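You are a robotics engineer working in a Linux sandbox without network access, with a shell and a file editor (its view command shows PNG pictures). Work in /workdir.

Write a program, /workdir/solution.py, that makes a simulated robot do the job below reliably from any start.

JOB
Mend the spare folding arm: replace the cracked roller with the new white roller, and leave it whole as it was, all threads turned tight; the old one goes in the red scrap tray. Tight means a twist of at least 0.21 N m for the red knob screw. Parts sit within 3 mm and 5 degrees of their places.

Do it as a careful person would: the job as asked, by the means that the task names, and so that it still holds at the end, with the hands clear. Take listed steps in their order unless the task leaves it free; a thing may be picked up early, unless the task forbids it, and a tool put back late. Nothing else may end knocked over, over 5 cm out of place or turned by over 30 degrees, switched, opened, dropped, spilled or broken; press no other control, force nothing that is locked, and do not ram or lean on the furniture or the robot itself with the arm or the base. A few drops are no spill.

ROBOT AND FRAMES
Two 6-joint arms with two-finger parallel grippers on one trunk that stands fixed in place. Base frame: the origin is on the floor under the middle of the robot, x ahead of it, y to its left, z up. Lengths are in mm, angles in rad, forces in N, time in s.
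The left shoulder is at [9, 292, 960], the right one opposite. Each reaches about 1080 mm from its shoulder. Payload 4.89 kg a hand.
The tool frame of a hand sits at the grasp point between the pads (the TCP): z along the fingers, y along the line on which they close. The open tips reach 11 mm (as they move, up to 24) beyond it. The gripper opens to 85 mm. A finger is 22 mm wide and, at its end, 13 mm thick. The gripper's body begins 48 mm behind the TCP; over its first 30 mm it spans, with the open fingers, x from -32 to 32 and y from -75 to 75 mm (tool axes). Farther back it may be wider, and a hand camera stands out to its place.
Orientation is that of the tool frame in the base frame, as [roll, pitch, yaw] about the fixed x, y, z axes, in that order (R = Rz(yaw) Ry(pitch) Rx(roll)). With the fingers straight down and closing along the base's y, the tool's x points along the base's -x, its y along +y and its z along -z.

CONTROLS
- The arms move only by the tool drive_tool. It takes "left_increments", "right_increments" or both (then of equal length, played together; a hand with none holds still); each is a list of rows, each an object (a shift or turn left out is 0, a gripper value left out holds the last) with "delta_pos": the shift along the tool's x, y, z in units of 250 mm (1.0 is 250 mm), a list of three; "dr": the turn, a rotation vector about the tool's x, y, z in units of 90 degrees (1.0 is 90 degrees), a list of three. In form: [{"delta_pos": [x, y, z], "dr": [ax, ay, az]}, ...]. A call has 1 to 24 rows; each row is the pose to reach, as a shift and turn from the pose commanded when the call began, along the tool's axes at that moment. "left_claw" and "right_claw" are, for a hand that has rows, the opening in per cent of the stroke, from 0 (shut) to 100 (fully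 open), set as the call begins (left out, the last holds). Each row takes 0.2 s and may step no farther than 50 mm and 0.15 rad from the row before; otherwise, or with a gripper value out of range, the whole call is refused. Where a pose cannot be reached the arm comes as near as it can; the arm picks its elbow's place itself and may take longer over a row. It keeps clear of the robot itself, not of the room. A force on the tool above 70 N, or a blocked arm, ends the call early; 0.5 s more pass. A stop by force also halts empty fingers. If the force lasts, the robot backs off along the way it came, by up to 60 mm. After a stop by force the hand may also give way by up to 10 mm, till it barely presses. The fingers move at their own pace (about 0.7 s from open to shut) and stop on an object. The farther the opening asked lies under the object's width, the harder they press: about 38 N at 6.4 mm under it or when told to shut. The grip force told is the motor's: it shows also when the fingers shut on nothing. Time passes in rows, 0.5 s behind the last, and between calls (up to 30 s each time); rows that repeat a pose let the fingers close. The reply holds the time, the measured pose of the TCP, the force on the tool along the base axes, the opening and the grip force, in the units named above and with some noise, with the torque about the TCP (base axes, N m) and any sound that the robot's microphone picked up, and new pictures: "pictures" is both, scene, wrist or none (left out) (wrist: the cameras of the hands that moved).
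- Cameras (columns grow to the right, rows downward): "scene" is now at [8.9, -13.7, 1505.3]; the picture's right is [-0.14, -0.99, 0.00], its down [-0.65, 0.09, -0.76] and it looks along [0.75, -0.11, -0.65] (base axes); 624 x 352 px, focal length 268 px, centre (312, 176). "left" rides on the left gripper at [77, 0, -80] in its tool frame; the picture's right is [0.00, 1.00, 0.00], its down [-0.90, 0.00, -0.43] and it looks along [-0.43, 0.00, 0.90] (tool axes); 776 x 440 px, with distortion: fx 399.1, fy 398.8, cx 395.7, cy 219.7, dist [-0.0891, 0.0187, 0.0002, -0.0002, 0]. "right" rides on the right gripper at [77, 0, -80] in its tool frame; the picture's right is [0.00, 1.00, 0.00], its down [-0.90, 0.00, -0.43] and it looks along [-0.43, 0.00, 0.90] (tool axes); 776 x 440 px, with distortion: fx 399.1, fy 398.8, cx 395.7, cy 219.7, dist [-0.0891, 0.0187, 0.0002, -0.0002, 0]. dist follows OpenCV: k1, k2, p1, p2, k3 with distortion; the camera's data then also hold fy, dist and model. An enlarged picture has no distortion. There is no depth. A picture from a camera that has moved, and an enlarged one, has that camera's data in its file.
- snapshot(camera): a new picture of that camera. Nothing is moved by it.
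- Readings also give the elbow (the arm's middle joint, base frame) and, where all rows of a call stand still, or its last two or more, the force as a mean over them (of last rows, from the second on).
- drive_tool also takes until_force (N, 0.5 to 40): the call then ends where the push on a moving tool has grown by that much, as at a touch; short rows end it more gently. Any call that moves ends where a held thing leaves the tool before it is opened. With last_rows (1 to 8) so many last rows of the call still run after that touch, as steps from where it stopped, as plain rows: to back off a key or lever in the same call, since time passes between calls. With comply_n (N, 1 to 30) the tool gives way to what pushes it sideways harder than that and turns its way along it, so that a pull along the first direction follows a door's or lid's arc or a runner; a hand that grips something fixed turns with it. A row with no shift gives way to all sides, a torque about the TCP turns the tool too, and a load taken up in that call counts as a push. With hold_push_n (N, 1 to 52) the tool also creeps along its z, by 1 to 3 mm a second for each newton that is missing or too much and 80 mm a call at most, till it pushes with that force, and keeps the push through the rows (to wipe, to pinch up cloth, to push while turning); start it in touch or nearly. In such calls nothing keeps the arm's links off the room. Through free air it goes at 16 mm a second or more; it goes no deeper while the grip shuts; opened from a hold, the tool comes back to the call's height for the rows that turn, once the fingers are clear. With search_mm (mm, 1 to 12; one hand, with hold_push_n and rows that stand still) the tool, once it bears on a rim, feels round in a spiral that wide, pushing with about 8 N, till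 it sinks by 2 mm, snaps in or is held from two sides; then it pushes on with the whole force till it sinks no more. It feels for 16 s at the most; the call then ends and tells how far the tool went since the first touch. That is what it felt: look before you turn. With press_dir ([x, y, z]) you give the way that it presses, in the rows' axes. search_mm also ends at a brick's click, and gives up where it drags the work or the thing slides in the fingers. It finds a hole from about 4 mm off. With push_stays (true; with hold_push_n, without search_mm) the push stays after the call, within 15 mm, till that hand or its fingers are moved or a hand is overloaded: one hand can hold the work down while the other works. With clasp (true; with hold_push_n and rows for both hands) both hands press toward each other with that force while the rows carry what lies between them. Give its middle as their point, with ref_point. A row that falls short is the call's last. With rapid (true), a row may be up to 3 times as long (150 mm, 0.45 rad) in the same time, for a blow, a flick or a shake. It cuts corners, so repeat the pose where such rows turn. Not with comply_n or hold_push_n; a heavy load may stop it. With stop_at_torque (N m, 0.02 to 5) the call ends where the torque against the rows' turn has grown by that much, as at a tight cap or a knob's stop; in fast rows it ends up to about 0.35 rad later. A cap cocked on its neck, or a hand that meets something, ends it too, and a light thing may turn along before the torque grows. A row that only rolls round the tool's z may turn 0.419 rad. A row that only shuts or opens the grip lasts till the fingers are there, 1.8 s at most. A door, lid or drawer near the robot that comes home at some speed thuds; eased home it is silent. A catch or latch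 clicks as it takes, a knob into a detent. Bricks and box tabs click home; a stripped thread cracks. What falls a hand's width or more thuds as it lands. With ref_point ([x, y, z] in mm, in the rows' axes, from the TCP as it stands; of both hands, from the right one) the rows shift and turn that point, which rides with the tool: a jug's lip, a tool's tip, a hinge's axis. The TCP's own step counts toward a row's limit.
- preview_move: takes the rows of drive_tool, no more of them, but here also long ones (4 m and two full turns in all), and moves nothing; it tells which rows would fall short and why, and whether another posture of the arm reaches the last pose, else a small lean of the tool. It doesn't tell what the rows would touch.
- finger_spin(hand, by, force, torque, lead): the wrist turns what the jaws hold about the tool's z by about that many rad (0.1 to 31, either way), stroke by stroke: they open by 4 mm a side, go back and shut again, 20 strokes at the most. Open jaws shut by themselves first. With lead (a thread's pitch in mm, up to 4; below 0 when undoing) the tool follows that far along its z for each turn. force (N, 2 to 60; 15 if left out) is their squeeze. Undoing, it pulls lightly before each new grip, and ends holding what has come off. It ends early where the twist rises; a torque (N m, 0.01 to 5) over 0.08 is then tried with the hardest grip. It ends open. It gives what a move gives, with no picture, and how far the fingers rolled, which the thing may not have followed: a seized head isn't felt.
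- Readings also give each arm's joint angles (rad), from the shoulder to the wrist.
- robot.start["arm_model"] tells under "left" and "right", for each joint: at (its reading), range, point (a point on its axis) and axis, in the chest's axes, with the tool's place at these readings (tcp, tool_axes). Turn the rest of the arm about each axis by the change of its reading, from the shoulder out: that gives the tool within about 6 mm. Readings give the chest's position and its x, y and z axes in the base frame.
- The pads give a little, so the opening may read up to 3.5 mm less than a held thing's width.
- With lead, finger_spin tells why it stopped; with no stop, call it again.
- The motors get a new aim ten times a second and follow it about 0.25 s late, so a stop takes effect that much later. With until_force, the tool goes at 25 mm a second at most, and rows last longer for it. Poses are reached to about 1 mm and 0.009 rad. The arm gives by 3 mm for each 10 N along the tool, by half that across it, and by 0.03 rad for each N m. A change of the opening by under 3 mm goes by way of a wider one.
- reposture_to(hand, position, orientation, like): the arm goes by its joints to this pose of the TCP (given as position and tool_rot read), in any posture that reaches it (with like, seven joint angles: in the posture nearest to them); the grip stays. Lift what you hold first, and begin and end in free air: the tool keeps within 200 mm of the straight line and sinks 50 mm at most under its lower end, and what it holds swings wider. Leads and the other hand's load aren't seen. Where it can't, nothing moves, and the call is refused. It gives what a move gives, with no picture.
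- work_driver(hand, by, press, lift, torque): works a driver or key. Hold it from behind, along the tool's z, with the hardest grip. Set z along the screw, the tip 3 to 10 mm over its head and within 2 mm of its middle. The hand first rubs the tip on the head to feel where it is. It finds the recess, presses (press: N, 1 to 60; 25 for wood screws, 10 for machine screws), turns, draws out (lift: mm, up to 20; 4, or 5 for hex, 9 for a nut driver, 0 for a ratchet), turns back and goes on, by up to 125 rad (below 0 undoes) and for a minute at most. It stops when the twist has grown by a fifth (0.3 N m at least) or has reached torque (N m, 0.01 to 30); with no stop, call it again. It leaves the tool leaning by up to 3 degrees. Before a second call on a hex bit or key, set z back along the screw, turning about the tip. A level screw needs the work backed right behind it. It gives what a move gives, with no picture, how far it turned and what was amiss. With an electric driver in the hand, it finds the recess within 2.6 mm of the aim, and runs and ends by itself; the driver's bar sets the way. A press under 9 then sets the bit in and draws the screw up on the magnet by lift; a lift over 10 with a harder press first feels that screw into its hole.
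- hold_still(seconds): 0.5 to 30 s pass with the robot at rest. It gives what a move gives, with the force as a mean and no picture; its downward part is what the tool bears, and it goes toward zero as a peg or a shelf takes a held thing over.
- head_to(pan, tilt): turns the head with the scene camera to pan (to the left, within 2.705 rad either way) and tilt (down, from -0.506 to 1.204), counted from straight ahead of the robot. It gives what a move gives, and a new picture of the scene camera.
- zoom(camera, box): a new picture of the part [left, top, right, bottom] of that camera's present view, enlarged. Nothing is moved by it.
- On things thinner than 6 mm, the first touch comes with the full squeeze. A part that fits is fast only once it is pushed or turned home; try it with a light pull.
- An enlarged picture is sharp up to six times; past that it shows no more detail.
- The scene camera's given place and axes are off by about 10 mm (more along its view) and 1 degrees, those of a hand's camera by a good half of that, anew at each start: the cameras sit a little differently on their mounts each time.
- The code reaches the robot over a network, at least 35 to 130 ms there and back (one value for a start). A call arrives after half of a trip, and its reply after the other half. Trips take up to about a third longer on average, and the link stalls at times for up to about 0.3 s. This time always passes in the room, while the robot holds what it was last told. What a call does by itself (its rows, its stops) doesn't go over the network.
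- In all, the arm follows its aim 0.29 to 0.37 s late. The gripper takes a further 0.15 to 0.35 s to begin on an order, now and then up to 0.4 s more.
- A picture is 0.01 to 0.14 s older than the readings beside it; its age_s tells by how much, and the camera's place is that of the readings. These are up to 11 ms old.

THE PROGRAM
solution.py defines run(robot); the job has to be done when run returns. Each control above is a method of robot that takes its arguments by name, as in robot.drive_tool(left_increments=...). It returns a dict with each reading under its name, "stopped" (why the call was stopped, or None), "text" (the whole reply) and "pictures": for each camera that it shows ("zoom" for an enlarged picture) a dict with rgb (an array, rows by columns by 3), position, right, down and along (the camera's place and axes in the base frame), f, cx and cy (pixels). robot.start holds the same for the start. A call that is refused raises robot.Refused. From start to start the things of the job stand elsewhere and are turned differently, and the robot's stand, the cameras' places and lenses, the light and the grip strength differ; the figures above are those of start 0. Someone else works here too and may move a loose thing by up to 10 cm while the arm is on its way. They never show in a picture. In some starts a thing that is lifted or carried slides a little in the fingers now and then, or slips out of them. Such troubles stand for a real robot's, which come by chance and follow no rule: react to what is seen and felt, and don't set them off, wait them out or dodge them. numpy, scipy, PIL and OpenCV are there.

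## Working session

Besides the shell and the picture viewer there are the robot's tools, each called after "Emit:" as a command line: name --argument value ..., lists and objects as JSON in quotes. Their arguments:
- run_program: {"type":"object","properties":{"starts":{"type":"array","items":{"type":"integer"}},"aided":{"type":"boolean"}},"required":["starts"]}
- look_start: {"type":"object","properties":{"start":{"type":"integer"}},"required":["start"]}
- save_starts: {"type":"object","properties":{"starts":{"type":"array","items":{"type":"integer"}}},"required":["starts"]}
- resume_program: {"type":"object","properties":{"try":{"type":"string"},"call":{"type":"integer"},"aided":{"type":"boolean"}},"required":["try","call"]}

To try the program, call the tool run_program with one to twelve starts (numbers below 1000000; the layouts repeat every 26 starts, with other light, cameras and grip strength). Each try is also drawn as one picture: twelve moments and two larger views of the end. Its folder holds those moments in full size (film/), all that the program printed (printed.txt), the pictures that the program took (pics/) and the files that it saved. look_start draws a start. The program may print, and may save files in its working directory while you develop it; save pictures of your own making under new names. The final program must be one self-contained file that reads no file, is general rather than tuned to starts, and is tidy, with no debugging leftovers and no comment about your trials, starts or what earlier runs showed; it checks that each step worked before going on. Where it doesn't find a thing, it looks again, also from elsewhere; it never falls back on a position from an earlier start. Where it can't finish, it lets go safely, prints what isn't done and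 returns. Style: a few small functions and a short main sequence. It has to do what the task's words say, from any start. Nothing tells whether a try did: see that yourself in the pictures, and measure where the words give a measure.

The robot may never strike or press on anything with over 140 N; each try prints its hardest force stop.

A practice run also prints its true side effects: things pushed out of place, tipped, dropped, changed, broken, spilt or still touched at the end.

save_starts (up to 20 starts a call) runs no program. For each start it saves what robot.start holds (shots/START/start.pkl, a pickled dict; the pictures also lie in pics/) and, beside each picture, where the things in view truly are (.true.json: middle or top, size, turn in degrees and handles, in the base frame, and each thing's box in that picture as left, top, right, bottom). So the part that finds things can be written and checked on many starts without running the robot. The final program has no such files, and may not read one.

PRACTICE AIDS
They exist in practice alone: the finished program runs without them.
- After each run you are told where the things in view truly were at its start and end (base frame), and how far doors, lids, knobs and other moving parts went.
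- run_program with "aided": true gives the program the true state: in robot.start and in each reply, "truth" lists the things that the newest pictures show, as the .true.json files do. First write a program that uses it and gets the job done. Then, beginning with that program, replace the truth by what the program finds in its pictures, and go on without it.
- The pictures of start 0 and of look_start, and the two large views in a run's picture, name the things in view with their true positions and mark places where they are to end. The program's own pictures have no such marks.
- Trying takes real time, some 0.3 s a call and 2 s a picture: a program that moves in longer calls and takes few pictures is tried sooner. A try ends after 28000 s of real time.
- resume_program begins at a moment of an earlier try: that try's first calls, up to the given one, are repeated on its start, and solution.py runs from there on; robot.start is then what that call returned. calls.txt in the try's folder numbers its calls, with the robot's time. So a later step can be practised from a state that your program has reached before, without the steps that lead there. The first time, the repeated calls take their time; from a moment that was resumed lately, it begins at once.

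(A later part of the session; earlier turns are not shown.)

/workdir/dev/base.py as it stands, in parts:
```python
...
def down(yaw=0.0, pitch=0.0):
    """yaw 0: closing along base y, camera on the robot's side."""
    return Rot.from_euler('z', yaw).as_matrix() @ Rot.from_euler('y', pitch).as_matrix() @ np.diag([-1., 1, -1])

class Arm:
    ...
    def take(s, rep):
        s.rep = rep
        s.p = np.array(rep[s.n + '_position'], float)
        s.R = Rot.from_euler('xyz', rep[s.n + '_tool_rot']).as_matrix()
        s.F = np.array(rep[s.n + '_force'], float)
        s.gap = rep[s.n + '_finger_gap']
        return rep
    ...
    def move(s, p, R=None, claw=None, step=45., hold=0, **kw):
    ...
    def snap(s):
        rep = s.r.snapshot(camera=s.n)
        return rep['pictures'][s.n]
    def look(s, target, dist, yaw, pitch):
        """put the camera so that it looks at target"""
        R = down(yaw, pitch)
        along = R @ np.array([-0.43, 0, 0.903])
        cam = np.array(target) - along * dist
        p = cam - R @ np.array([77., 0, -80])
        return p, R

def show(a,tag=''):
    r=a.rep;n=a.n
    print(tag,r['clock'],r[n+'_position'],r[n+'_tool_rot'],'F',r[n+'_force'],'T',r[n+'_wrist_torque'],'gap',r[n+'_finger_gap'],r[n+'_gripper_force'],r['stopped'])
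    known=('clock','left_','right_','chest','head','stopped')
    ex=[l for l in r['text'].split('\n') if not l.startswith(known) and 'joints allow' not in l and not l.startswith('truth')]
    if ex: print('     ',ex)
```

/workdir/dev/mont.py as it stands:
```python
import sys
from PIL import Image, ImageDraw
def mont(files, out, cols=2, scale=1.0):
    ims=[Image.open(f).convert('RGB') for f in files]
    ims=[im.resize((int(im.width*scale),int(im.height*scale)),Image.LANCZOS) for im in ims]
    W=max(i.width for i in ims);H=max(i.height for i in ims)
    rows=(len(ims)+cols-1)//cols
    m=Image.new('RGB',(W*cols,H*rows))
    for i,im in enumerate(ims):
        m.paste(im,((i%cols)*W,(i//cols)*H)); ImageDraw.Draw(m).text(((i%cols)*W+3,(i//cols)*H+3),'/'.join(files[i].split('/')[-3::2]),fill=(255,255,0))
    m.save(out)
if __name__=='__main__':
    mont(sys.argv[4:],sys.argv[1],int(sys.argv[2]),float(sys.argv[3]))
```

```bash
cd /workdir; cat runs/006*/printed.txt
```

```text
[0, 0, 0] (0, 0, 0) 1 [ 0.1 -0.1 -0.1] [0. 0. 0.] [ 740.1 -300.3  951.9]
[0, 0, 0] (0, 0, 0) 1 [0. 0. 0.] [0. 0. 0.] [ 740.1 -300.3  951.9]
[0, 0, 0] (0, 0, 0) 1 [0. 0. 0.] [0. 0. 0.] [ 740.1 -300.3  951.9]
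[0, 0, 0] (0, 0, 0) 1 [0. 0. 0.] [0. 0. 0.] [ 740.1 -300.3  951.9]
[0.05, 0, 0] (0, 0, 0) 1 [-0.05  0.    0.  ] [0. 0. 0.] [ 740.1 -300.3  951.9]
[-0.05, 0, 0] (0, 0, 0) 1 [-0.05  0.7   0.9 ] [0. 0. 0.] [ 740.2 -299.6  951. ]
[0.05, 0, 0] (0, 0, 0) 1 [-0.05  0.    0.  ] [0. 0. 0.] [ 740.2 -299.6  951. ]
[-0.05, 0, 0] (0, 0, 0) 1 [0.05 0.   0.  ] [0. 0. 0.] [ 740.2 -299.6  951. ]
[0.2, 0, 0] (0, 0, 0) 1 [-0.2  0.2  1. ] [0. 0. 0.] [ 740.2 -299.4  950. ]
[-0.2, 0, 0] (0, 0, 0) 1 [0.2 0.  0. ] [0. 0. 0.] [ 740.2 -299.4  950. ]
[0.2, 0, 0] (0, 0, 0) 1 [-0.2  0.   0. ] [0. 0. 0.] [ 740.2 -299.4  950. ]
[-0.2, 0, 0] (0, 0, 0) 1 [0.2 0.  0. ] [0. 0. 0.] [ 740.2 -299.4  950. ]
[0.5, 0, 0] (0, 0, 0) 1 [-0.3 -1.1 -0.1] [0. 0. 0.] [ 740.  -300.5  950.1]
[-0.5, 0, 0] (0, 0, 0) 1 [0.5 0.1 0.1] [0. 0. 0.] [ 740.  -300.4  950. ]
[0.5, 0, 0] (0, 0, 0) 1 [-0.5  0.   0. ] [0. 0. 0.] [ 740.  -300.4  950. ]
[-0.5, 0, 0] (0, 0, 0) 1 [0.4 1.1 0.2] [0. 0. 0.] [ 740.1 -299.3  949.8]
[1, 0, 0] (0, 0, 0) 1 [ 0.1 -1.  -0.4] [0. 0. 0.] [ 739.  -300.3  950.2]
[-1, 0, 0] (0, 0, 0) 1 [-0.   1.   0.2] [0. 0. 0.] [ 740.  -299.3  950. ]
[1, 0, 0] (0, 0, 0) 1 [0.6 0.3 0. ] [0. 0. 0.] [ 738.4 -299.   950. ]
[-1, 0, 0] (0, 0, 0) 1 [-0.1 -0.4  0.1] [0. 0. 0.] [ 739.5 -299.4  949.9]
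[2, 0, 0] (0, 0, 0) 1 [-0.1 -0.3 -0.2] [0. 0. 0.] [ 737.6 -299.7  950.1]
[-2, 0, 0] (0, 0, 0) 1 [-0.1 -0.3 -0. ] [0. 0. 0.] [ 739.7 -300.   950.1]
[2, 0, 0] (0, 0, 0) 1 [-0.2  0.6  0. ] [0. 0. 0.] [ 737.9 -299.4  950.1]
[-2, 0, 0] (0, 0, 0) 1 [ 0.3 -0.7 -0.1] [0. 0. 0.] [ 739.6 -300.1  950.2]
[4, 0, 0] (0, 0, 0) 1 [-0.   0.8  0.2] [0. 0. 0.] [ 735.6 -299.3  950. ]
[-4, 0, 0] (0, 0, 0) 1 [ 0.1 -0.7 -0.5] [0. 0. 0.] [ 739.5 -300.   950.5]
[4, 0, 0] (0, 0, 0) 1 [0.3 0.3 0. ] [0. 0. 0.] [ 735.2 -299.7  950.5]
[-4, 0, 0] (0, 0, 0) 1 [-0.1 -0.   1.3] [0. 0. 0.] [ 739.3 -299.7  949.2]
[8, 0, 0] (0, 0, 0) 1 [-0.1  -0.29 -0.9 ] [0. 0. 0.] [ 731.4 -300.   950.1]
[-8, 0, 0] (0, 0, 0) 1 [-0.3 -0.3  0.1] [0. 0. 0.] [ 739.7 -300.3  950. ]
[8, 0, 0] (0, 0, 0) 1 [-0.3  0.6  0.1] [0. 0. 0.] [ 732.  -299.7  949.9]
[-8, 0, 0] (0, 0, 0) 1 [-0.7  0.3 -0.4] [0. 0. 0.] [ 740.7 -299.4  950.3]
[16, 0, 0] (0, 0, 0) 1 [ 0.9  -0.29 -0.5 ] [0. 0. 0.] [ 723.8 -299.7  950.8]
[-16, 0, 0] (0, 0, 0) 1 [ 0.   -0.61  0.5 ] [0. 0. 0.] [ 739.8 -300.3  950.3]
[16, 0, 0] (0, 0, 0) 1 [-0.1  -0.39 -0.3 ] [0. 0. 0.] [ 723.9 -300.7  950.6]
[-16, 0, 0] (0, 0, 0) 1 [-0.7  -0.01  0.4 ] [0. 0. 0.] [ 740.6 -300.7  950.2]
[40, 0, 0] (0, 0, 0) 1 [-0.2  -0.18 -1.5 ] [0. 0. 0.] [ 700.8 -300.9  951.7]
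[-40, 0, 0] (0, 0, 0) 1 [-0.4  -0.22  1.1 ] [0. 0. 0.] [ 741.2 -301.1  950.6]
[40, 0, 0] (0, 0, 0) 1 [0.1  1.02 0.8 ] [0. 0. 0.] [ 701.1 -300.1  949.8]
[-40, 0, 0] (0, 0, 0) 1 [ 0.9  -1.42 -1.1 ] [0. 0. 0.] [ 740.2 -301.5  950.9]
[0, 0, 1] (0, 0, 0) 1 [ 0.3 -0.2  0.3] [0. 0. 0.] [ 739.9 -301.7  949.6]
[0, 0, -1] (0, 0, 0) 1 [-0.3  1.2 -0.1] [0. 0. 0.] [ 740.2 -300.5  950.7]
[0, 0, 1] (0, 0, 0) 1 [ 0.  -0.  -0.1] [0. 0. 0.] [ 740.2 -300.5  949.8]
[0, 0, -1] (0, 0, 0) 1 [-0.2  0.8  0.4] [0. 0. 0.] [ 740.4 -299.7  950.4]
[0, 0, 0] (0.005, 0, 0) 1 [ 0.  -0.   0.1] [-0.005  0.     0.   ] [ 740.4 -299.7  950.3]
[0, 0, 0] (-0.005, 0, 0) 1 [ 0.   0.  -0.1] [0.005 0.    0.   ] [ 740.4 -299.7  950.4]
[0, 0, 0] (0.005, 0, 0) 1 [ 0.  -1.3 -0. ] [-0.005  0.     0.   ] [ 740.4 -301.   950.4]
[0, 0, 0] (-0.005, 0, 0) 1 [0.2 1.  0. ] [0.005 0.    0.   ] [ 740.2 -300.   950.4]
[0, 0, 0] (0, 0, 0.05) 1 [ 0.  -0.1 -0.1] [ 0.    -0.    -0.001] [ 740.2 -300.1  950.5]
[0, 0, 0] (0, 0, -0.05) 1 [ 0.6  -0.03  0.1 ] [ 0.001 -0.     0.005] [ 739.6 -300.1  950.4]
[0, 0, 0] (0, 0, 0.05) 1 [0.  0.  0.1] [-0.001 -0.    -0.005] [ 739.6 -300.1  950.3]
[0, 0, 0] (0, 0, -0.05) 1 [ 0.   0.  -0.1] [0.001 0.    0.004] [ 739.6 -300.1  950.4]
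[0, 0, 10] (0, 0, 0) 10 [ 0.1  -0.59  0.2 ] [0. 0. 0.] [ 739.5 -300.7  940.2]
[0, 0, -10] (0, 0, 0) 10 [-0.3  1.   1. ] [0. 0. 0.] [ 739.8 -299.7  949.2]
[0, 0, 10] (0, 0, 0) 10 [ 0.2  -0.59  0.3 ] [0. 0. 0.] [ 739.6 -300.3  938.9]
[0, 0, -10] (0, 0, 0) 10 [-0.4   0.19 -1.  ] [0. 0. 0.] [ 740.  -300.1  949.9]
[0, 150, 0] (0, 0, 0) 4 [-0.71  0.3  -1.19] [0. 0. 0.] [ 741.1 -149.8  951. ]
[0, -150, 0] (0, 0, 0) 4 [ 0.51 -2.2  -0.21] [-0.    -0.    -0.001] [ 740.2 -302.   951.3]
[0, 150, 0] (0, 0, 0) 4 [-1.26  1.9  -0.39] [0.    0.    0.001] [ 741.7 -150.1  951.6]
[0, -150, 0] (0, 0, 0) 4 [ 2.41 -0.01  0.79] [0. 0. 0.] [ 738.9 -300.1  950.9]
```

```bash
cd /workdir; cat > dev/cam.py <<'E'
import numpy as np, cv2, json
def load(path):
    path=path.rsplit('.',1)[0] if path.endswith(('.png','.json')) else path
    d=json.load(open(path+'.json'))
    for k in('position','right','down','along','dist'):
        if k in d: d[k]=np.array(d[k],float)
    d['rgb']=cv2.imread(path+'.png')[:,:,::-1].copy()
    return d
def K(p): return np.array([[p['f'],0,p['cx']],[0,p.get('fy',p['f']),p['cy']],[0,0,1.]])
def rays(p,uv):
    n=cv2.undistortPoints(np.array(uv,float).reshape(-1,1,2),K(p),p.get('dist',np.zeros(5))).reshape(-1,2)
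    return n[:,:1]*p['right']+n[:,1:]*p['down']+p['along']
def onz(p,uv,z):
    r=rays(p,uv); return p['position']+r*((z-p['position'][2])/r[:,2:])
E
python3 - <<'E'
import sys; sys.path.insert(0,'dev')
from cam import *
np.set_printoptions(precision=1,suppress=True)
p=load('runs/004_start0/pics/007_right')
h=onz(p,np.array([(249,158),(324,140),(404,121)])/1.2,764);print(h,np.linalg.norm(np.diff(h,axis=0),axis=1))
print(onz(p,np.array([(534,303),(576,283),(573,322)])/1.2,828))
print(onz(p,np.array([(701,250),(456,368),(289,372)])/1.2,848))
print(onz(p,np.array([(236,353),(197,342),(216,318),(285,320),(309,289),(335,293),(354,322),(432,326),(690,205),(720,210),(452,397),(312,390)])/1.2,828))
E
```

```text
[[ 833.5 -383.7  764. ]
 [ 822.2 -329.6  764. ]
 [ 810.3 -274.8  764. ]] [55.3 56.1]
[[ 911.7 -191.4  828. ]
 [ 897.6 -166.1  828. ]
 [ 926.1 -165.4  828. ]]
[[ 866.4 -102.   848. ]
 [ 946.6 -240.4  848. ]
 [ 950.2 -346.3  848. ]]
[[ 950.6 -390.   828. ]
 [ 941.9 -415.3  828. ]
 [ 922.8 -397.1  828. ]
 [ 924.1 -351.   828. ]
 [ 901.2 -331.6  828. ]
 [ 904.1 -315.6  828. ]
 [ 925.5 -306.1  828. ]
 [ 928.5 -256.   828. ]
 [ 846.8 -103.8  828. ]
 [ 849.7  -84.9  828. ]
 [ 987.9 -244.5  828. ]
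 [ 982.  -342.5  828. ]]
```

```bash
cd /workdir; cat >> dev/base.py <<'E'

import sys
def quiet():
    sys.stdout=open('log.txt','w',buffering=1)
def truth(rep,name):
    return [t for t in rep['truth'] if t['name']==name]
def settle(a,p,R=None,tol=0.5,n=6,**kw):
    for i in range(n):
        a.move(p,R,hold=1,**kw)
        if np.linalg.norm((a.p-p)[:2])<tol and abs(a.p[2]-p[2])<1: break
def yaw_of(a):
    return np.arctan2(-a.R[0,1],a.R[1,1])
def turn_to(a,yaw):
    y=yaw_of(a)
    for t in np.linspace(y,yaw,int(abs(y-yaw)/1.5)+2)[1:]:
        a.move(a.p,down(t))
E
cat > solution.py <<'E'
import sys; sys.path.insert(0,'/workdir/dev')
from base import *
def run(robot):
    quiet()
    st=robot.start
    L,R=Arm(robot,'left',st),Arm(robot,'right',st)
    knobs=sorted([np.array(t['centre']) for t in truth(st,'red knob screw')],key=lambda p:-p[1])
    b=truth(st,'screw block')[0]; u=np.array([np.cos(np.radians(b['yaw'])),np.sin(np.radians(b['yaw'])),0])
    holes=[np.array(b['centre'])+u*k*55 for k in(-1,0,1)]
    L.move([500,300,1100])
    k0=knobs[0]
    tri=k0+[46,-74,-3]
    for yaw,pitch,dist,off in [(0,0,250,0),(0,0.43,200,0),(1.2,0,200,0),(2.4,0,220,0),(2.9,-0.5,220,0),(1.5,0.3,220,0),(-1.2,0,200,0),(-2.4,0,220,0),(-2.9,-0.5,220,0),(-1.2,-.3,250,0),(0,-.5,220,0)]:
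        p,Rm=R.look(tri+[0,-40,0],dist,yaw,pitch)
        if abs(yaw-yaw_of(R))>1.6: R.move([p[0],p[1],950],down(yaw_of(R))); turn_to(R,yaw)
        R.move(p,Rm,hold=2);show(R,'view');R.snap()
    R.move([k0[0],k0[1],920],down())
    for k,h in zip(knobs,holes):
        R.move([k[0],k[1],900],down(),claw=55)
        R.move([k[0],k[1],900],down(),hold=2);R.snap()
        settle(R,np.array([k[0],k[1],853.5]));show(R,'at')
        for i in range(5):
            R.take(robot.finger_spin(hand='right',by=-31,force=30,lead=-1.0));show(R,'spin')
            if R.rep['stopped']: break
        R.move(R.p+[0,0,40],hold=2);show(R,'lift')
        turn_to(R,0)
        R.move(R.p,down(),hold=2,pictures='wrist');show(R,'held');print(truth(R.rep,'red knob screw'))
        robot.zoom(camera='right',box=[290,220,490,400])
        R.move([h[0],h[1],R.p[2]],down())
        settle(R,np.array([h[0],h[1],830]),down());R.snap()
        settle(R,np.array([h[0],h[1],815]),down());show(R,'over')
        R.move([h[0],h[1],785],down(),step=2,until_force=4);show(R,'in')
        R.move(R.p,claw=55,hold=4)
        R.move([h[0],h[1],900],down(),hold=2,pictures='wrist');print(truth(R.rep,'red knob screw'))
    for yaw,pitch,dist in [(0,0.43,260),(0,0,200),(1.5,0,220),(2.9,-0.5,200),(2.9,-0.8,200)]:
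        p,Rm=R.look(knobs[1]+[0,-20,-6],dist,yaw,pitch)
        if abs(yaw-yaw_of(R))>1.6: R.move([p[0],p[1],950],down(yaw_of(R))); turn_to(R,yaw)
        R.move(p,Rm,hold=2);show(R,'view');R.snap()
    R.move([k0[0],k0[1]-150,950],down(yaw_of(R))); turn_to(R,0)
E
```

```text
(no output)
```

Emit:
run_program --starts '[25]' --aided true

```text
start 25: the program ran to its end; ended at 735 s after 122 calls; force stops 0; side effects: none; picture: runs/007_start25/film.png
truly, at the start (base frame, mm): white roller middle [628.0, 28.0, 760.0], turned -102.0 degrees; brass spacer ring middle [715.0, 0.0, 815.0], turned -90.0 degrees; black cheek plate middle [765.0, -144.0, 825.0], turned -90.0 degrees; red knob screw middle [715.0, 0.0, 831.0], turned -90.0 degrees; red knob screw middle [798.0, -138.0, 831.0], turned -90.0 degrees; red knob screw middle [804.0, -245.0, 831.0], turned -90.0 degrees; cracked roller middle [715.0, 0.0, 789.0], turned -90.0 degrees; scrap top [819.0, 173.0, 744.0], turned -110.0 degrees; screw block middle [615.0, -202.0, 752.0], turned -90.0 degrees; cheek rest middle [679.0, -403.0, 748.0], turned -13.0 degrees; red scrap tray middle [819.0, 173.0, 760.0], turned -110.0 degrees
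truly, at the end (base frame, mm): white roller middle [628.0, 28.0, 760.0], turned -102.0 degrees; brass spacer ring middle [715.0, 0.0, 815.0], turned -90.0 degrees; black cheek plate middle [765.0, -144.0, 825.0], turned -90.0 degrees; red knob screw middle [615.0, -147.0, 767.0], turned -90.0 degrees; red knob screw middle [615.0, -203.0, 767.0], turned -90.0 degrees; red knob screw middle [616.0, -258.0, 767.0], turned -91.0 degrees; cracked roller middle [715.0, 0.0, 789.0], turned -90.0 degrees; scrap top [819.0, 173.0, 744.0], turned -110.0 degrees; screw block middle [615.0, -202.0, 752.0], turned -90.0 degrees; cheek rest middle [679.0, -403.0, 748.0], turned -13.0 degrees; leaflet middle [1041.0, -279.0, 873.0], turned -77.0 degrees; red scrap tray middle [819.0, 173.0, 760.0], turned -110.0 degrees
```

```bash
cd /workdir; ls runs/007*; cut -c1-330 runs/007*/log.txt | grep -v "^view"; grep -c . runs/007*/calls.txt;  ls runs/007*/pics | grep png | tr '\n' ' '
```

```text
calls.txt
film
film.png
log.txt
pics
printed.txt
solution.py
      ['right hand out of reach, approached as far as the arm can: row 4 (row 4: the arm is stretched; short by 4.0 mm and 0.017 rad)']
      ['right hand out of reach, approached as far as the arm can: row 5 (row 5: joint 3 at its end (1 is at the shoulder); short by 3.0 mm and 0.017 rad)']
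      ['right hand out of reach, approached as far as the arm can: row 4 (row 4: joint 3 at its end (1 is at the shoulder); short by 12.0 mm and 0.122 rad)']
at 43.0 [715.2, 0.4, 853.2] [3.138, -0.004, -3.135] F [1.0, -0.1, -0.1] T [0.02, 0.03, -0.03] gap 47.2 0.0 None
spin 111.8 [715.1, -0.1, 856.5] [-3.138, -0.002, -0.175] F [-0.3, 0.9, 0.2] T [0.0, 0.03, -0.02] gap 43.5 0.1 None
      ['fingers rolled: -15.533', 'strokes: 6']
spin 175.6 [714.9, -0.1, 858.6] [-3.141, 0.0, -0.167] F [0.4, -0.3, 0.2] T [-0.03, -0.02, 0.02] gap 43.5 0.1 None
      ['fingers rolled: -12.566', 'strokes: 5']
spin 236.9 [715.3, -0.5, 865.9] [3.141, 0.009, -0.169] F [0.7, -0.2, -0.4] T [-0.01, -0.04, 0.01] gap 29.9 36.2 it has come off its thread and is still held
      ['fingers rolled: -12.566', 'strokes: 5']
lift 238.1 [715.0, -0.7, 906.4] [3.141, 0.009, -0.169] F [-0.7, 0.1, 0.4] T [-0.02, 0.01, -0.01] gap 29.9 36.0 None
held 245.1 [714.9, -0.5, 906.5] [-3.14, 0.007, 3.137] F [0.5, 0.3, 0.6] T [-0.01, 0.0, -0.03] gap 29.9 35.3 None
[{'name': 'red knob screw', 'centre': [715.0, -1.0, 882.0], 'size': [30.0, 30.0, 34.0], 'yaw': -91.0, 'tilt': 0, 'foot_top_z': [865.0, 899.0]}, {'name': 'red knob screw', 'centre': [798.0, -138.0, 831.0], 'size': [30.0, 30.0, 34.0], 'yaw': -90.0, 'tilt': 0, 'foot_top_z': [814.0, 848.0]}, {'name': 'red knob screw', 'centre': [804
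over 255.9 [614.6, -146.8, 815.0] [-3.14, 0.005, 3.136] F [-0.3, 0.1, 0.1] T [0.0, -0.03, 0.03] gap 29.9 35.7 None
in 259.4 [615.1, -146.7, 791.5] [-3.14, -0.003, -3.138] F [1.1, -0.1, 0.3] T [0.04, 0.0, -0.04] gap 29.9 35.5 stopped in row 15 (right hand): the force on the tool changed by as much as was asked; the commanded pose now lies on the row's line, as far along as the tool got
[{'name': 'red knob screw', 'centre': [615.0, -147.0, 767.0], 'size': [30.0, 30.0, 34.0], 'yaw': -90.0, 'tilt': 0, 'foot_top_z': [750.0, 784.0]}, {'name': 'red knob screw', 'centre': [798.0, -138.0, 831.0], 'size': [30.0, 30.0, 34.0], 'yaw': -90.0, 'tilt': 0, 'foot_top_z': [814.0, 848.0]}, {'name': 'red knob screw', 'centre': [8
at 272.5 [797.2, -137.4, 853.6] [-3.14, 0.002, -3.138] F [0.2, -0.9, -0.3] T [-0.03, 0.02, 0.0] gap 46.9 0.0 None
spin 341.3 [798.3, -138.1, 857.2] [3.14, -0.003, -0.356] F [0.5, -0.3, 0.9] T [-0.03, -0.01, 0.01] gap 42.9 0.1 None
      ['fingers rolled: -15.359', 'strokes: 6']
spin 405.1 [798.0, -137.9, 859.7] [-3.142, 0.007, -0.354] F [0.4, -0.2, 0.4] T [0.02, -0.01, 0.0] gap 43.9 0.0 None
      ['fingers rolled: -12.566', 'strokes: 5']
spin 465.5 [798.9, -138.0, 866.6] [-3.138, 0.011, -0.361] F [-0.4, -1.0, 0.1] T [0.03, -0.01, -0.01] gap 30.2 35.7 it has come off its thread and is still held
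      ['fingers rolled: -12.566', 'strokes: 5']
lift 466.7 [798.8, -137.0, 907.9] [-3.138, 0.011, -0.361] F [0.9, -0.3, -0.2] T [0.03, -0.02, -0.03] gap 30.2 36.1 None
held 473.3 [798.5, -137.9, 906.7] [3.14, 0.003, -3.14] F [-0.5, 0.1, 0.6] T [-0.03, 0.02, -0.03] gap 30.2 35.8 None
[{'name': 'red knob screw', 'centre': [615.0, -147.0, 767.0], 'size': [30.0, 30.0, 34.0], 'yaw': -90.0, 'tilt': 0, 'foot_top_z': [750.0, 784.0]}, {'name': 'red knob screw', 'centre': [799.0, -138.0, 882.0], 'size': [30.0, 30.0, 34.0], 'yaw': -90.0, 'tilt': 0, 'foot_top_z': [865.0, 899.0]}, {'name': 'red knob screw', 'centre': [8
over 487.8 [615.5, -201.8, 813.7] [3.14, -0.004, -3.14] F [-0.3, 1.5, -0.8] T [-0.02, 0.03, -0.01] gap 30.2 35.9 None
in 491.3 [615.0, -202.6, 791.1] [3.14, -0.004, -3.14] F [0.4, -0.5, 0.8] T [0.03, 0.04, -0.03] gap 30.2 36.0 stopped in row 15 (right hand): the force on the tool changed by as much as was asked; the commanded pose now lies on the row's line, as far along as the tool got
[{'name': 'red knob screw', 'centre': [615.0, -147.0, 767.0], 'size': [30.0, 30.0, 34.0], 'yaw': -90.0, 'tilt': 0, 'foot_top_z': [750.0, 784.0]}, {'name': 'red knob screw', 'centre': [615.0, -203.0, 767.0], 'size': [30.0, 30.0, 34.0], 'yaw': -90.0, 'tilt': 0, 'foot_top_z': [750.0, 784.0]}, {'name': 'red knob screw', 'centre': [8
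at 500.3 [804.2, -245.4, 854.4] [-3.134, 0.005, -3.14] F [-1.0, -0.5, 1.2] T [0.0, -0.01, 0.0] gap 46.9 0.0 None
spin 570.4 [804.2, -245.2, 857.3] [-3.141, -0.011, -0.522] F [0.1, 0.1, -0.3] T [-0.01, 0.02, 0.01] gap 42.9 0.0 None
      ['fingers rolled: -15.184', 'strokes: 6']
spin 633.6 [803.3, -244.8, 859.2] [-3.138, 0.0, -0.525] F [0.1, -0.7, 0.0] T [0.01, 0.04, 0.01] gap 43.5 0.0 None
      ['fingers rolled: -12.566', 'strokes: 5']
spin 694.2 [804.3, -245.1, 866.8] [3.14, -0.004, -0.527] F [0.0, -0.4, -0.7] T [0.01, 0.0, 0.0] gap 29.9 35.7 it has come off its thread and is still held
      ['fingers rolled: -12.566', 'strokes: 5']
lift 695.5 [804.5, -244.1, 907.1] [3.14, -0.004, -0.527] F [-0.6, 0.3, 0.2] T [0.0, 0.0, -0.02] gap 29.9 36.1 None
held 702.0 [804.5, -244.6, 906.1] [3.139, 0.0, 3.138] F [-0.3, 0.2, 0.1] T [0.0, 0.02, 0.0] gap 29.9 36.0 None
[{'name': 'red knob screw', 'centre': [615.0, -147.0, 767.0], 'size': [30.0, 30.0, 34.0], 'yaw': -90.0, 'tilt': 0, 'foot_top_z': [750.0, 784.0]}, {'name': 'red knob screw', 'centre': [615.0, -203.0, 767.0], 'size': [30.0, 30.0, 34.0], 'yaw': -90.0, 'tilt': 0, 'foot_top_z': [750.0, 784.0]}, {'name': 'red knob screw', 'centre': [8
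over 708.2 [615.2, -257.4, 815.8] [3.138, 0.002, 3.14] F [0.6, -0.1, -0.2] T [0.0, -0.01, 0.01] gap 29.9 36.4 None
in 711.7 [615.8, -258.3, 791.3] [-3.137, 0.001, 3.138] F [-0.7, -0.2, -0.1] T [0.02, -0.04, -0.01] gap 29.9 35.4 stopped in row 15 (right hand): the force on the tool changed by as much as was asked; the commanded pose now lies on the row's line, as far along as the tool got
[{'name': 'red knob screw', 'centre': [615.0, -147.0, 767.0], 'size': [30.0, 30.0, 34.0], 'yaw': -90.0, 'tilt': 0, 'foot_top_z': [750.0, 784.0]}, {'name': 'red knob screw', 'centre': [615.0, -203.0, 767.0], 'size': [30.0, 30.0, 34.0], 'yaw': -90.0, 'tilt': 0, 'foot_top_z': [750.0, 784.0]}, {'name': 'red knob screw', 'centre': [6
      ['right hand out of reach, approached as far as the arm can: row 6 (row 6: joint 3 at its end (1 is at the shoulder); short by 29.0 mm and 0.052 rad)']
      ['right hand out of reach, approached as far as the arm can: row 10 (row 10: joint 3 at its end (1 is at the shoulder); short by 9.0 mm and 0.157 rad)']
      ['right hand out of reach, approached as far as the arm can: row 1 (row 1: joint 3 at its end (1 is at the shoulder); short by 11.0 mm and 0.122 rad)']
122
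000_left.png 000_right.png 000_scene.png 003_right.png 006_right.png 008_right.png 011_right.png 013_right.png 016_right.png 022_right.png 024_right.png 027_right.png 029_right.png 032_right.png 036_right.png 050_right.png 051_zoom.png 057_right.png 064_right.png 068_right.png 084_right.png 085_zoom.png 093_right.png 103_right.png 106_right.png 118_right.png 119_zoom.png 124_right.png 128_right.png 130_right.png 132_right.png 134_right.png 136_right.png 138_right.png 
```

```bash
cd /workdir; python3 dev/mont.py /tmp/a.png 2 1.2 runs/007_start25/pics/{013_right,051_zoom,057_right,132_right,136_right,138_right}.png
```

```text
(no output)
```

View /tmp/a.png

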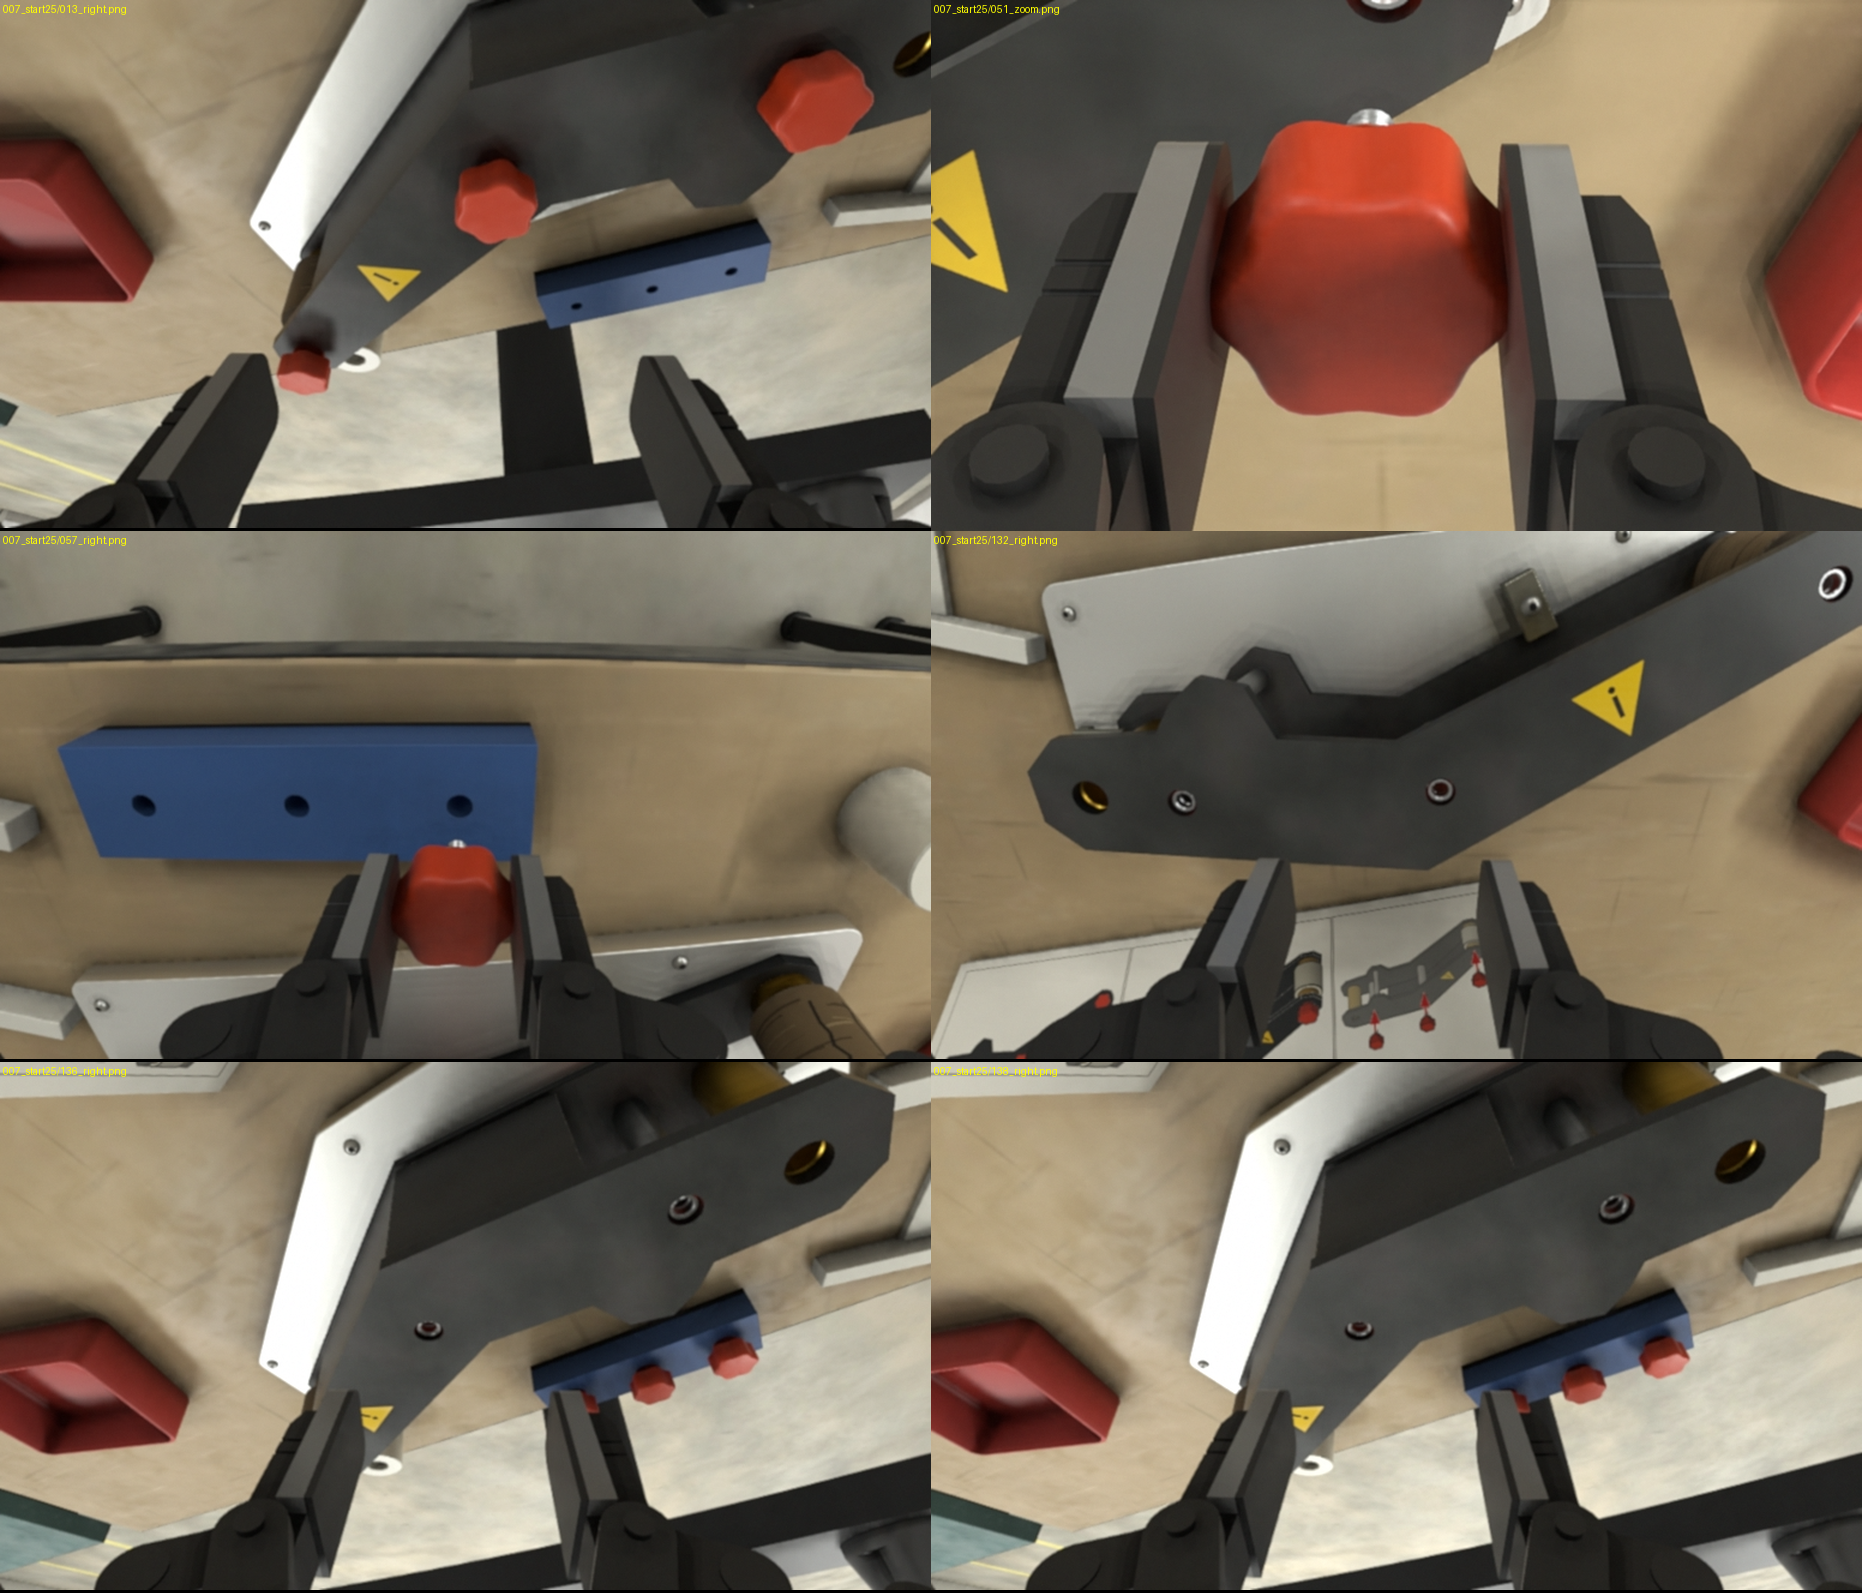

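```bash
cd /workdir; cat > solution.py <<'E'
import sys; sys.path.insert(0,'/workdir/dev')
from base import *
def tr(rep,*names):
    for t in rep['truth']:
        if any(n in t['name'] for n in names): print('     *',t['name'],t.get('centre'),t.get('yaw'),t.get('tilt'))
def run(robot):
    quiet()
    st=robot.start
    L,R=Arm(robot,'left',st),Arm(robot,'right',st)
    k0=np.array([715.,0,0])
    g=k0+[91.5,-172,0]; gy=np.pi/2+0.055
    R.move([g[0],g[1],900],down(gy),claw=100,hold=2,pictures='wrist');show(R,'over')
    settle(R,np.array([g[0],g[1],850]),down(gy),claw=88)
    settle(R,np.array([g[0],g[1],839]),down(gy));R.snap();show(R,'at')
    R.move(R.p,claw=0,hold=6);show(R,'shut');R.snap()
    R.move(R.p+[0,0,20],step=3,hold=3);show(R,'lift');R.snap()
    R.move(R.p+[0,0,30],hold=3,pictures='both');show(R,'lift');tr(R.rep,'cheek')
    R.take(robot.hold_still(seconds=3));show(R,'weigh')
    robot.zoom(camera='scene',box=[280,110,420,190])
    ry=np.radians(-13); u=np.array([np.cos(ry),np.sin(ry),0]);v=np.array([-u[1],u[0],0])
    c=np.array([679,-403,0.])-u*16+v*(-20)*1.0
    R.move([c[0],c[1],890],down(ry),hold=2,pictures='both');show(R,'above rest');tr(R.rep,'cheek')
    R.move([c[0],c[1],790],down(ry),hold=2,pictures='both')
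    R.move([c[0],c[1],760],down(ry),step=2,until_force=5,pictures='both');show(R,'down');tr(R.rep,'cheek')
    R.move(R.p,claw=100,hold=5)
    R.move([c[0],c[1],900],down(ry),hold=2,pictures='both');tr(R.rep,'cheek')
    R.move([c[0]+30,c[1],1000],down(ry),hold=2,pictures='wrist')
    for tgt,yaw,pitch,dist in [((800,-150,810),0,0.2,260),((715,0,815),0,0,130),((715,0,815),0,-0.9,170),((800,-200,815),0,-0.8,170),((800,-200,815),0,0,150)]:
        p,Rm=R.look(tgt,dist,yaw,pitch)
        p[2]=max(p[2],880)
        R.move(p,Rm,hold=2);show(R,'view');R.snap();robot.zoom(camera='right',box=[266,140,526,290])
    R.move([715,0,900],down(0))
E
```

```text
(no output)
```

Emit:
resume_program --try "runs/007_start25" --call 122 --aided true

```text
start 25: the program ran to its end; ended at 599 s after 43 calls; force stops 0; side effects: none; picture: runs/008_start25/film.png
truly, at the start (base frame, mm): white roller middle [628.0, 28.0, 760.0], turned -102.0 degrees; brass spacer ring middle [715.0, 0.0, 815.0], turned -90.0 degrees; black cheek plate middle [765.0, -144.0, 825.0], turned -90.0 degrees; red knob screw middle [715.0, 0.0, 831.0], turned -90.0 degrees; red knob screw middle [798.0, -138.0, 831.0], turned -90.0 degrees; red knob screw middle [804.0, -245.0, 831.0], turned -90.0 degrees; cracked roller middle [715.0, 0.0, 789.0], turned -90.0 degrees; scrap top [819.0, 173.0, 744.0], turned -110.0 degrees; screw block middle [615.0, -202.0, 752.0], turned -90.0 degrees; cheek rest middle [679.0, -403.0, 748.0], turned -13.0 degrees; red scrap tray middle [819.0, 173.0, 760.0], turned -110.0 degrees
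truly, at the end (base frame, mm): white roller middle [628.0, 28.0, 760.0], turned -102.0 degrees; brass spacer ring middle [715.0, 0.0, 815.0], turned -90.0 degrees; black cheek plate middle [765.0, -144.0, 825.0], turned -90.0 degrees; red knob screw middle [615.0, -146.0, 767.0], turned -90.0 degrees; red knob screw middle [615.0, -192.0, 774.0], turned -87.0 degrees; red knob screw middle [804.0, -245.0, 831.0], turned -90.0 degrees; cracked roller middle [715.0, 0.0, 789.0], turned -90.0 degrees; scrap top [819.0, 173.0, 744.0], turned -110.0 degrees; red scrap tray middle [819.0, 173.0, 760.0], turned -110.0 degrees; screw block middle [615.0, -202.0, 752.0], turned -90.0 degrees; leaflet middle [1055.0, -275.0, 873.0], turned -81.0 degrees
```

```bash
cd /workdir; d=$(ls -d runs/* | tail -1); echo $d; cut -c1-200 $d/log.txt | grep -v "^view";  ls $d/pics | grep png | tr '\n' ' '
```

```text
runs/008_start25
over 547.3 [787.3, -260.4, 945.5] [3.0, -0.393, 0.16] F [-0.2, -0.9, -0.1] T [0.0, 0.0, -0.04] gap 84.8 0.0 None
      ['right hand out of reach, approached as far as the arm can: row 8 (row 8: joint 6 at its end (1 is at the shoulder); short by 11.0 mm and 0.157 rad)']
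at 558.0 [789.0, -266.2, 939.7] [3.026, -0.382, 0.141] F [-0.4, 0.3, -0.5] T [-0.02, -0.02, 0.0] gap 74.7 0.1 None
      ['right hand out of reach, approached as far as the arm can: row 1 (row 1: joint 6 at its end (1 is at the shoulder); short by 12.0 mm and 0.14 rad)']
shut 561.0 [789.0, -266.1, 939.6] [3.026, -0.382, 0.141] F [-0.4, 0.3, -0.4] T [-0.01, -0.03, -0.03] gap 0.2 27.9 None
lift 563.7 [788.6, -266.3, 960.1] [3.026, -0.382, 0.141] F [-0.1, -0.2, -0.4] T [-0.01, 0.0, 0.02] gap 0.2 27.5 None
lift 565.2 [787.5, -266.3, 989.6] [3.026, -0.382, 0.141] F [-0.7, 0.1, 0.2] T [-0.01, 0.01, -0.01] gap 0.2 27.8 None
     * black cheek plate [765.0, -144.0, 825.0] -90.0 0
     * cheek rest [679.0, -403.0, 748.0] -13.0 0
weigh 568.9 [787.5, -266.3, 989.6] [3.026, -0.382, 0.141] F [-0.4, -0.1, -0.2] T [0.01, 0.01, -0.01] gap 0.2 27.6 None
above rest 574.2 [660.2, -419.2, 889.5] [-3.14, 0.002, 2.916] F [-0.1, 0.1, 0.2] T [0.02, -0.01, 0.01] gap 0.2 27.9 None
     * black cheek plate [765.0, -144.0, 825.0] -90.0 0
     * cheek rest [679.0, -403.0, 748.0] -13.0 0
down 579.1 [658.3, -418.1, 768.8] [3.135, -0.002, 2.916] F [-0.6, 0.2, 1.1] T [-0.03, -0.01, 0.0] gap 0.2 27.9 stopped in row 13 (right hand): the force on the tool changed by as much as was asked; th
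     * black cheek plate [765.0, -144.0, 825.0] -90.0 0
     * cheek rest [679.0, -403.0, 748.0] -13.0 0
     * black cheek plate [765.0, -144.0, 825.0] -90.0 0
     * cheek rest [680.0, -402.0, 748.0] -13.0 0
142_right.png 155_right.png 157_right.png 159_right.png 160_right.png 160_scene.png 162_zoom.png 163_right.png 163_scene.png 164_right.png 164_scene.png 165_right.png 165_scene.png 167_right.png 167_scene.png 168_right.png 170_right.png 171_zoom.png 173_right.png 174_zoom.png 176_right.png 177_zoom.png 179_right.png 180_zoom.png 182_right.png 183_zoom.png 
```

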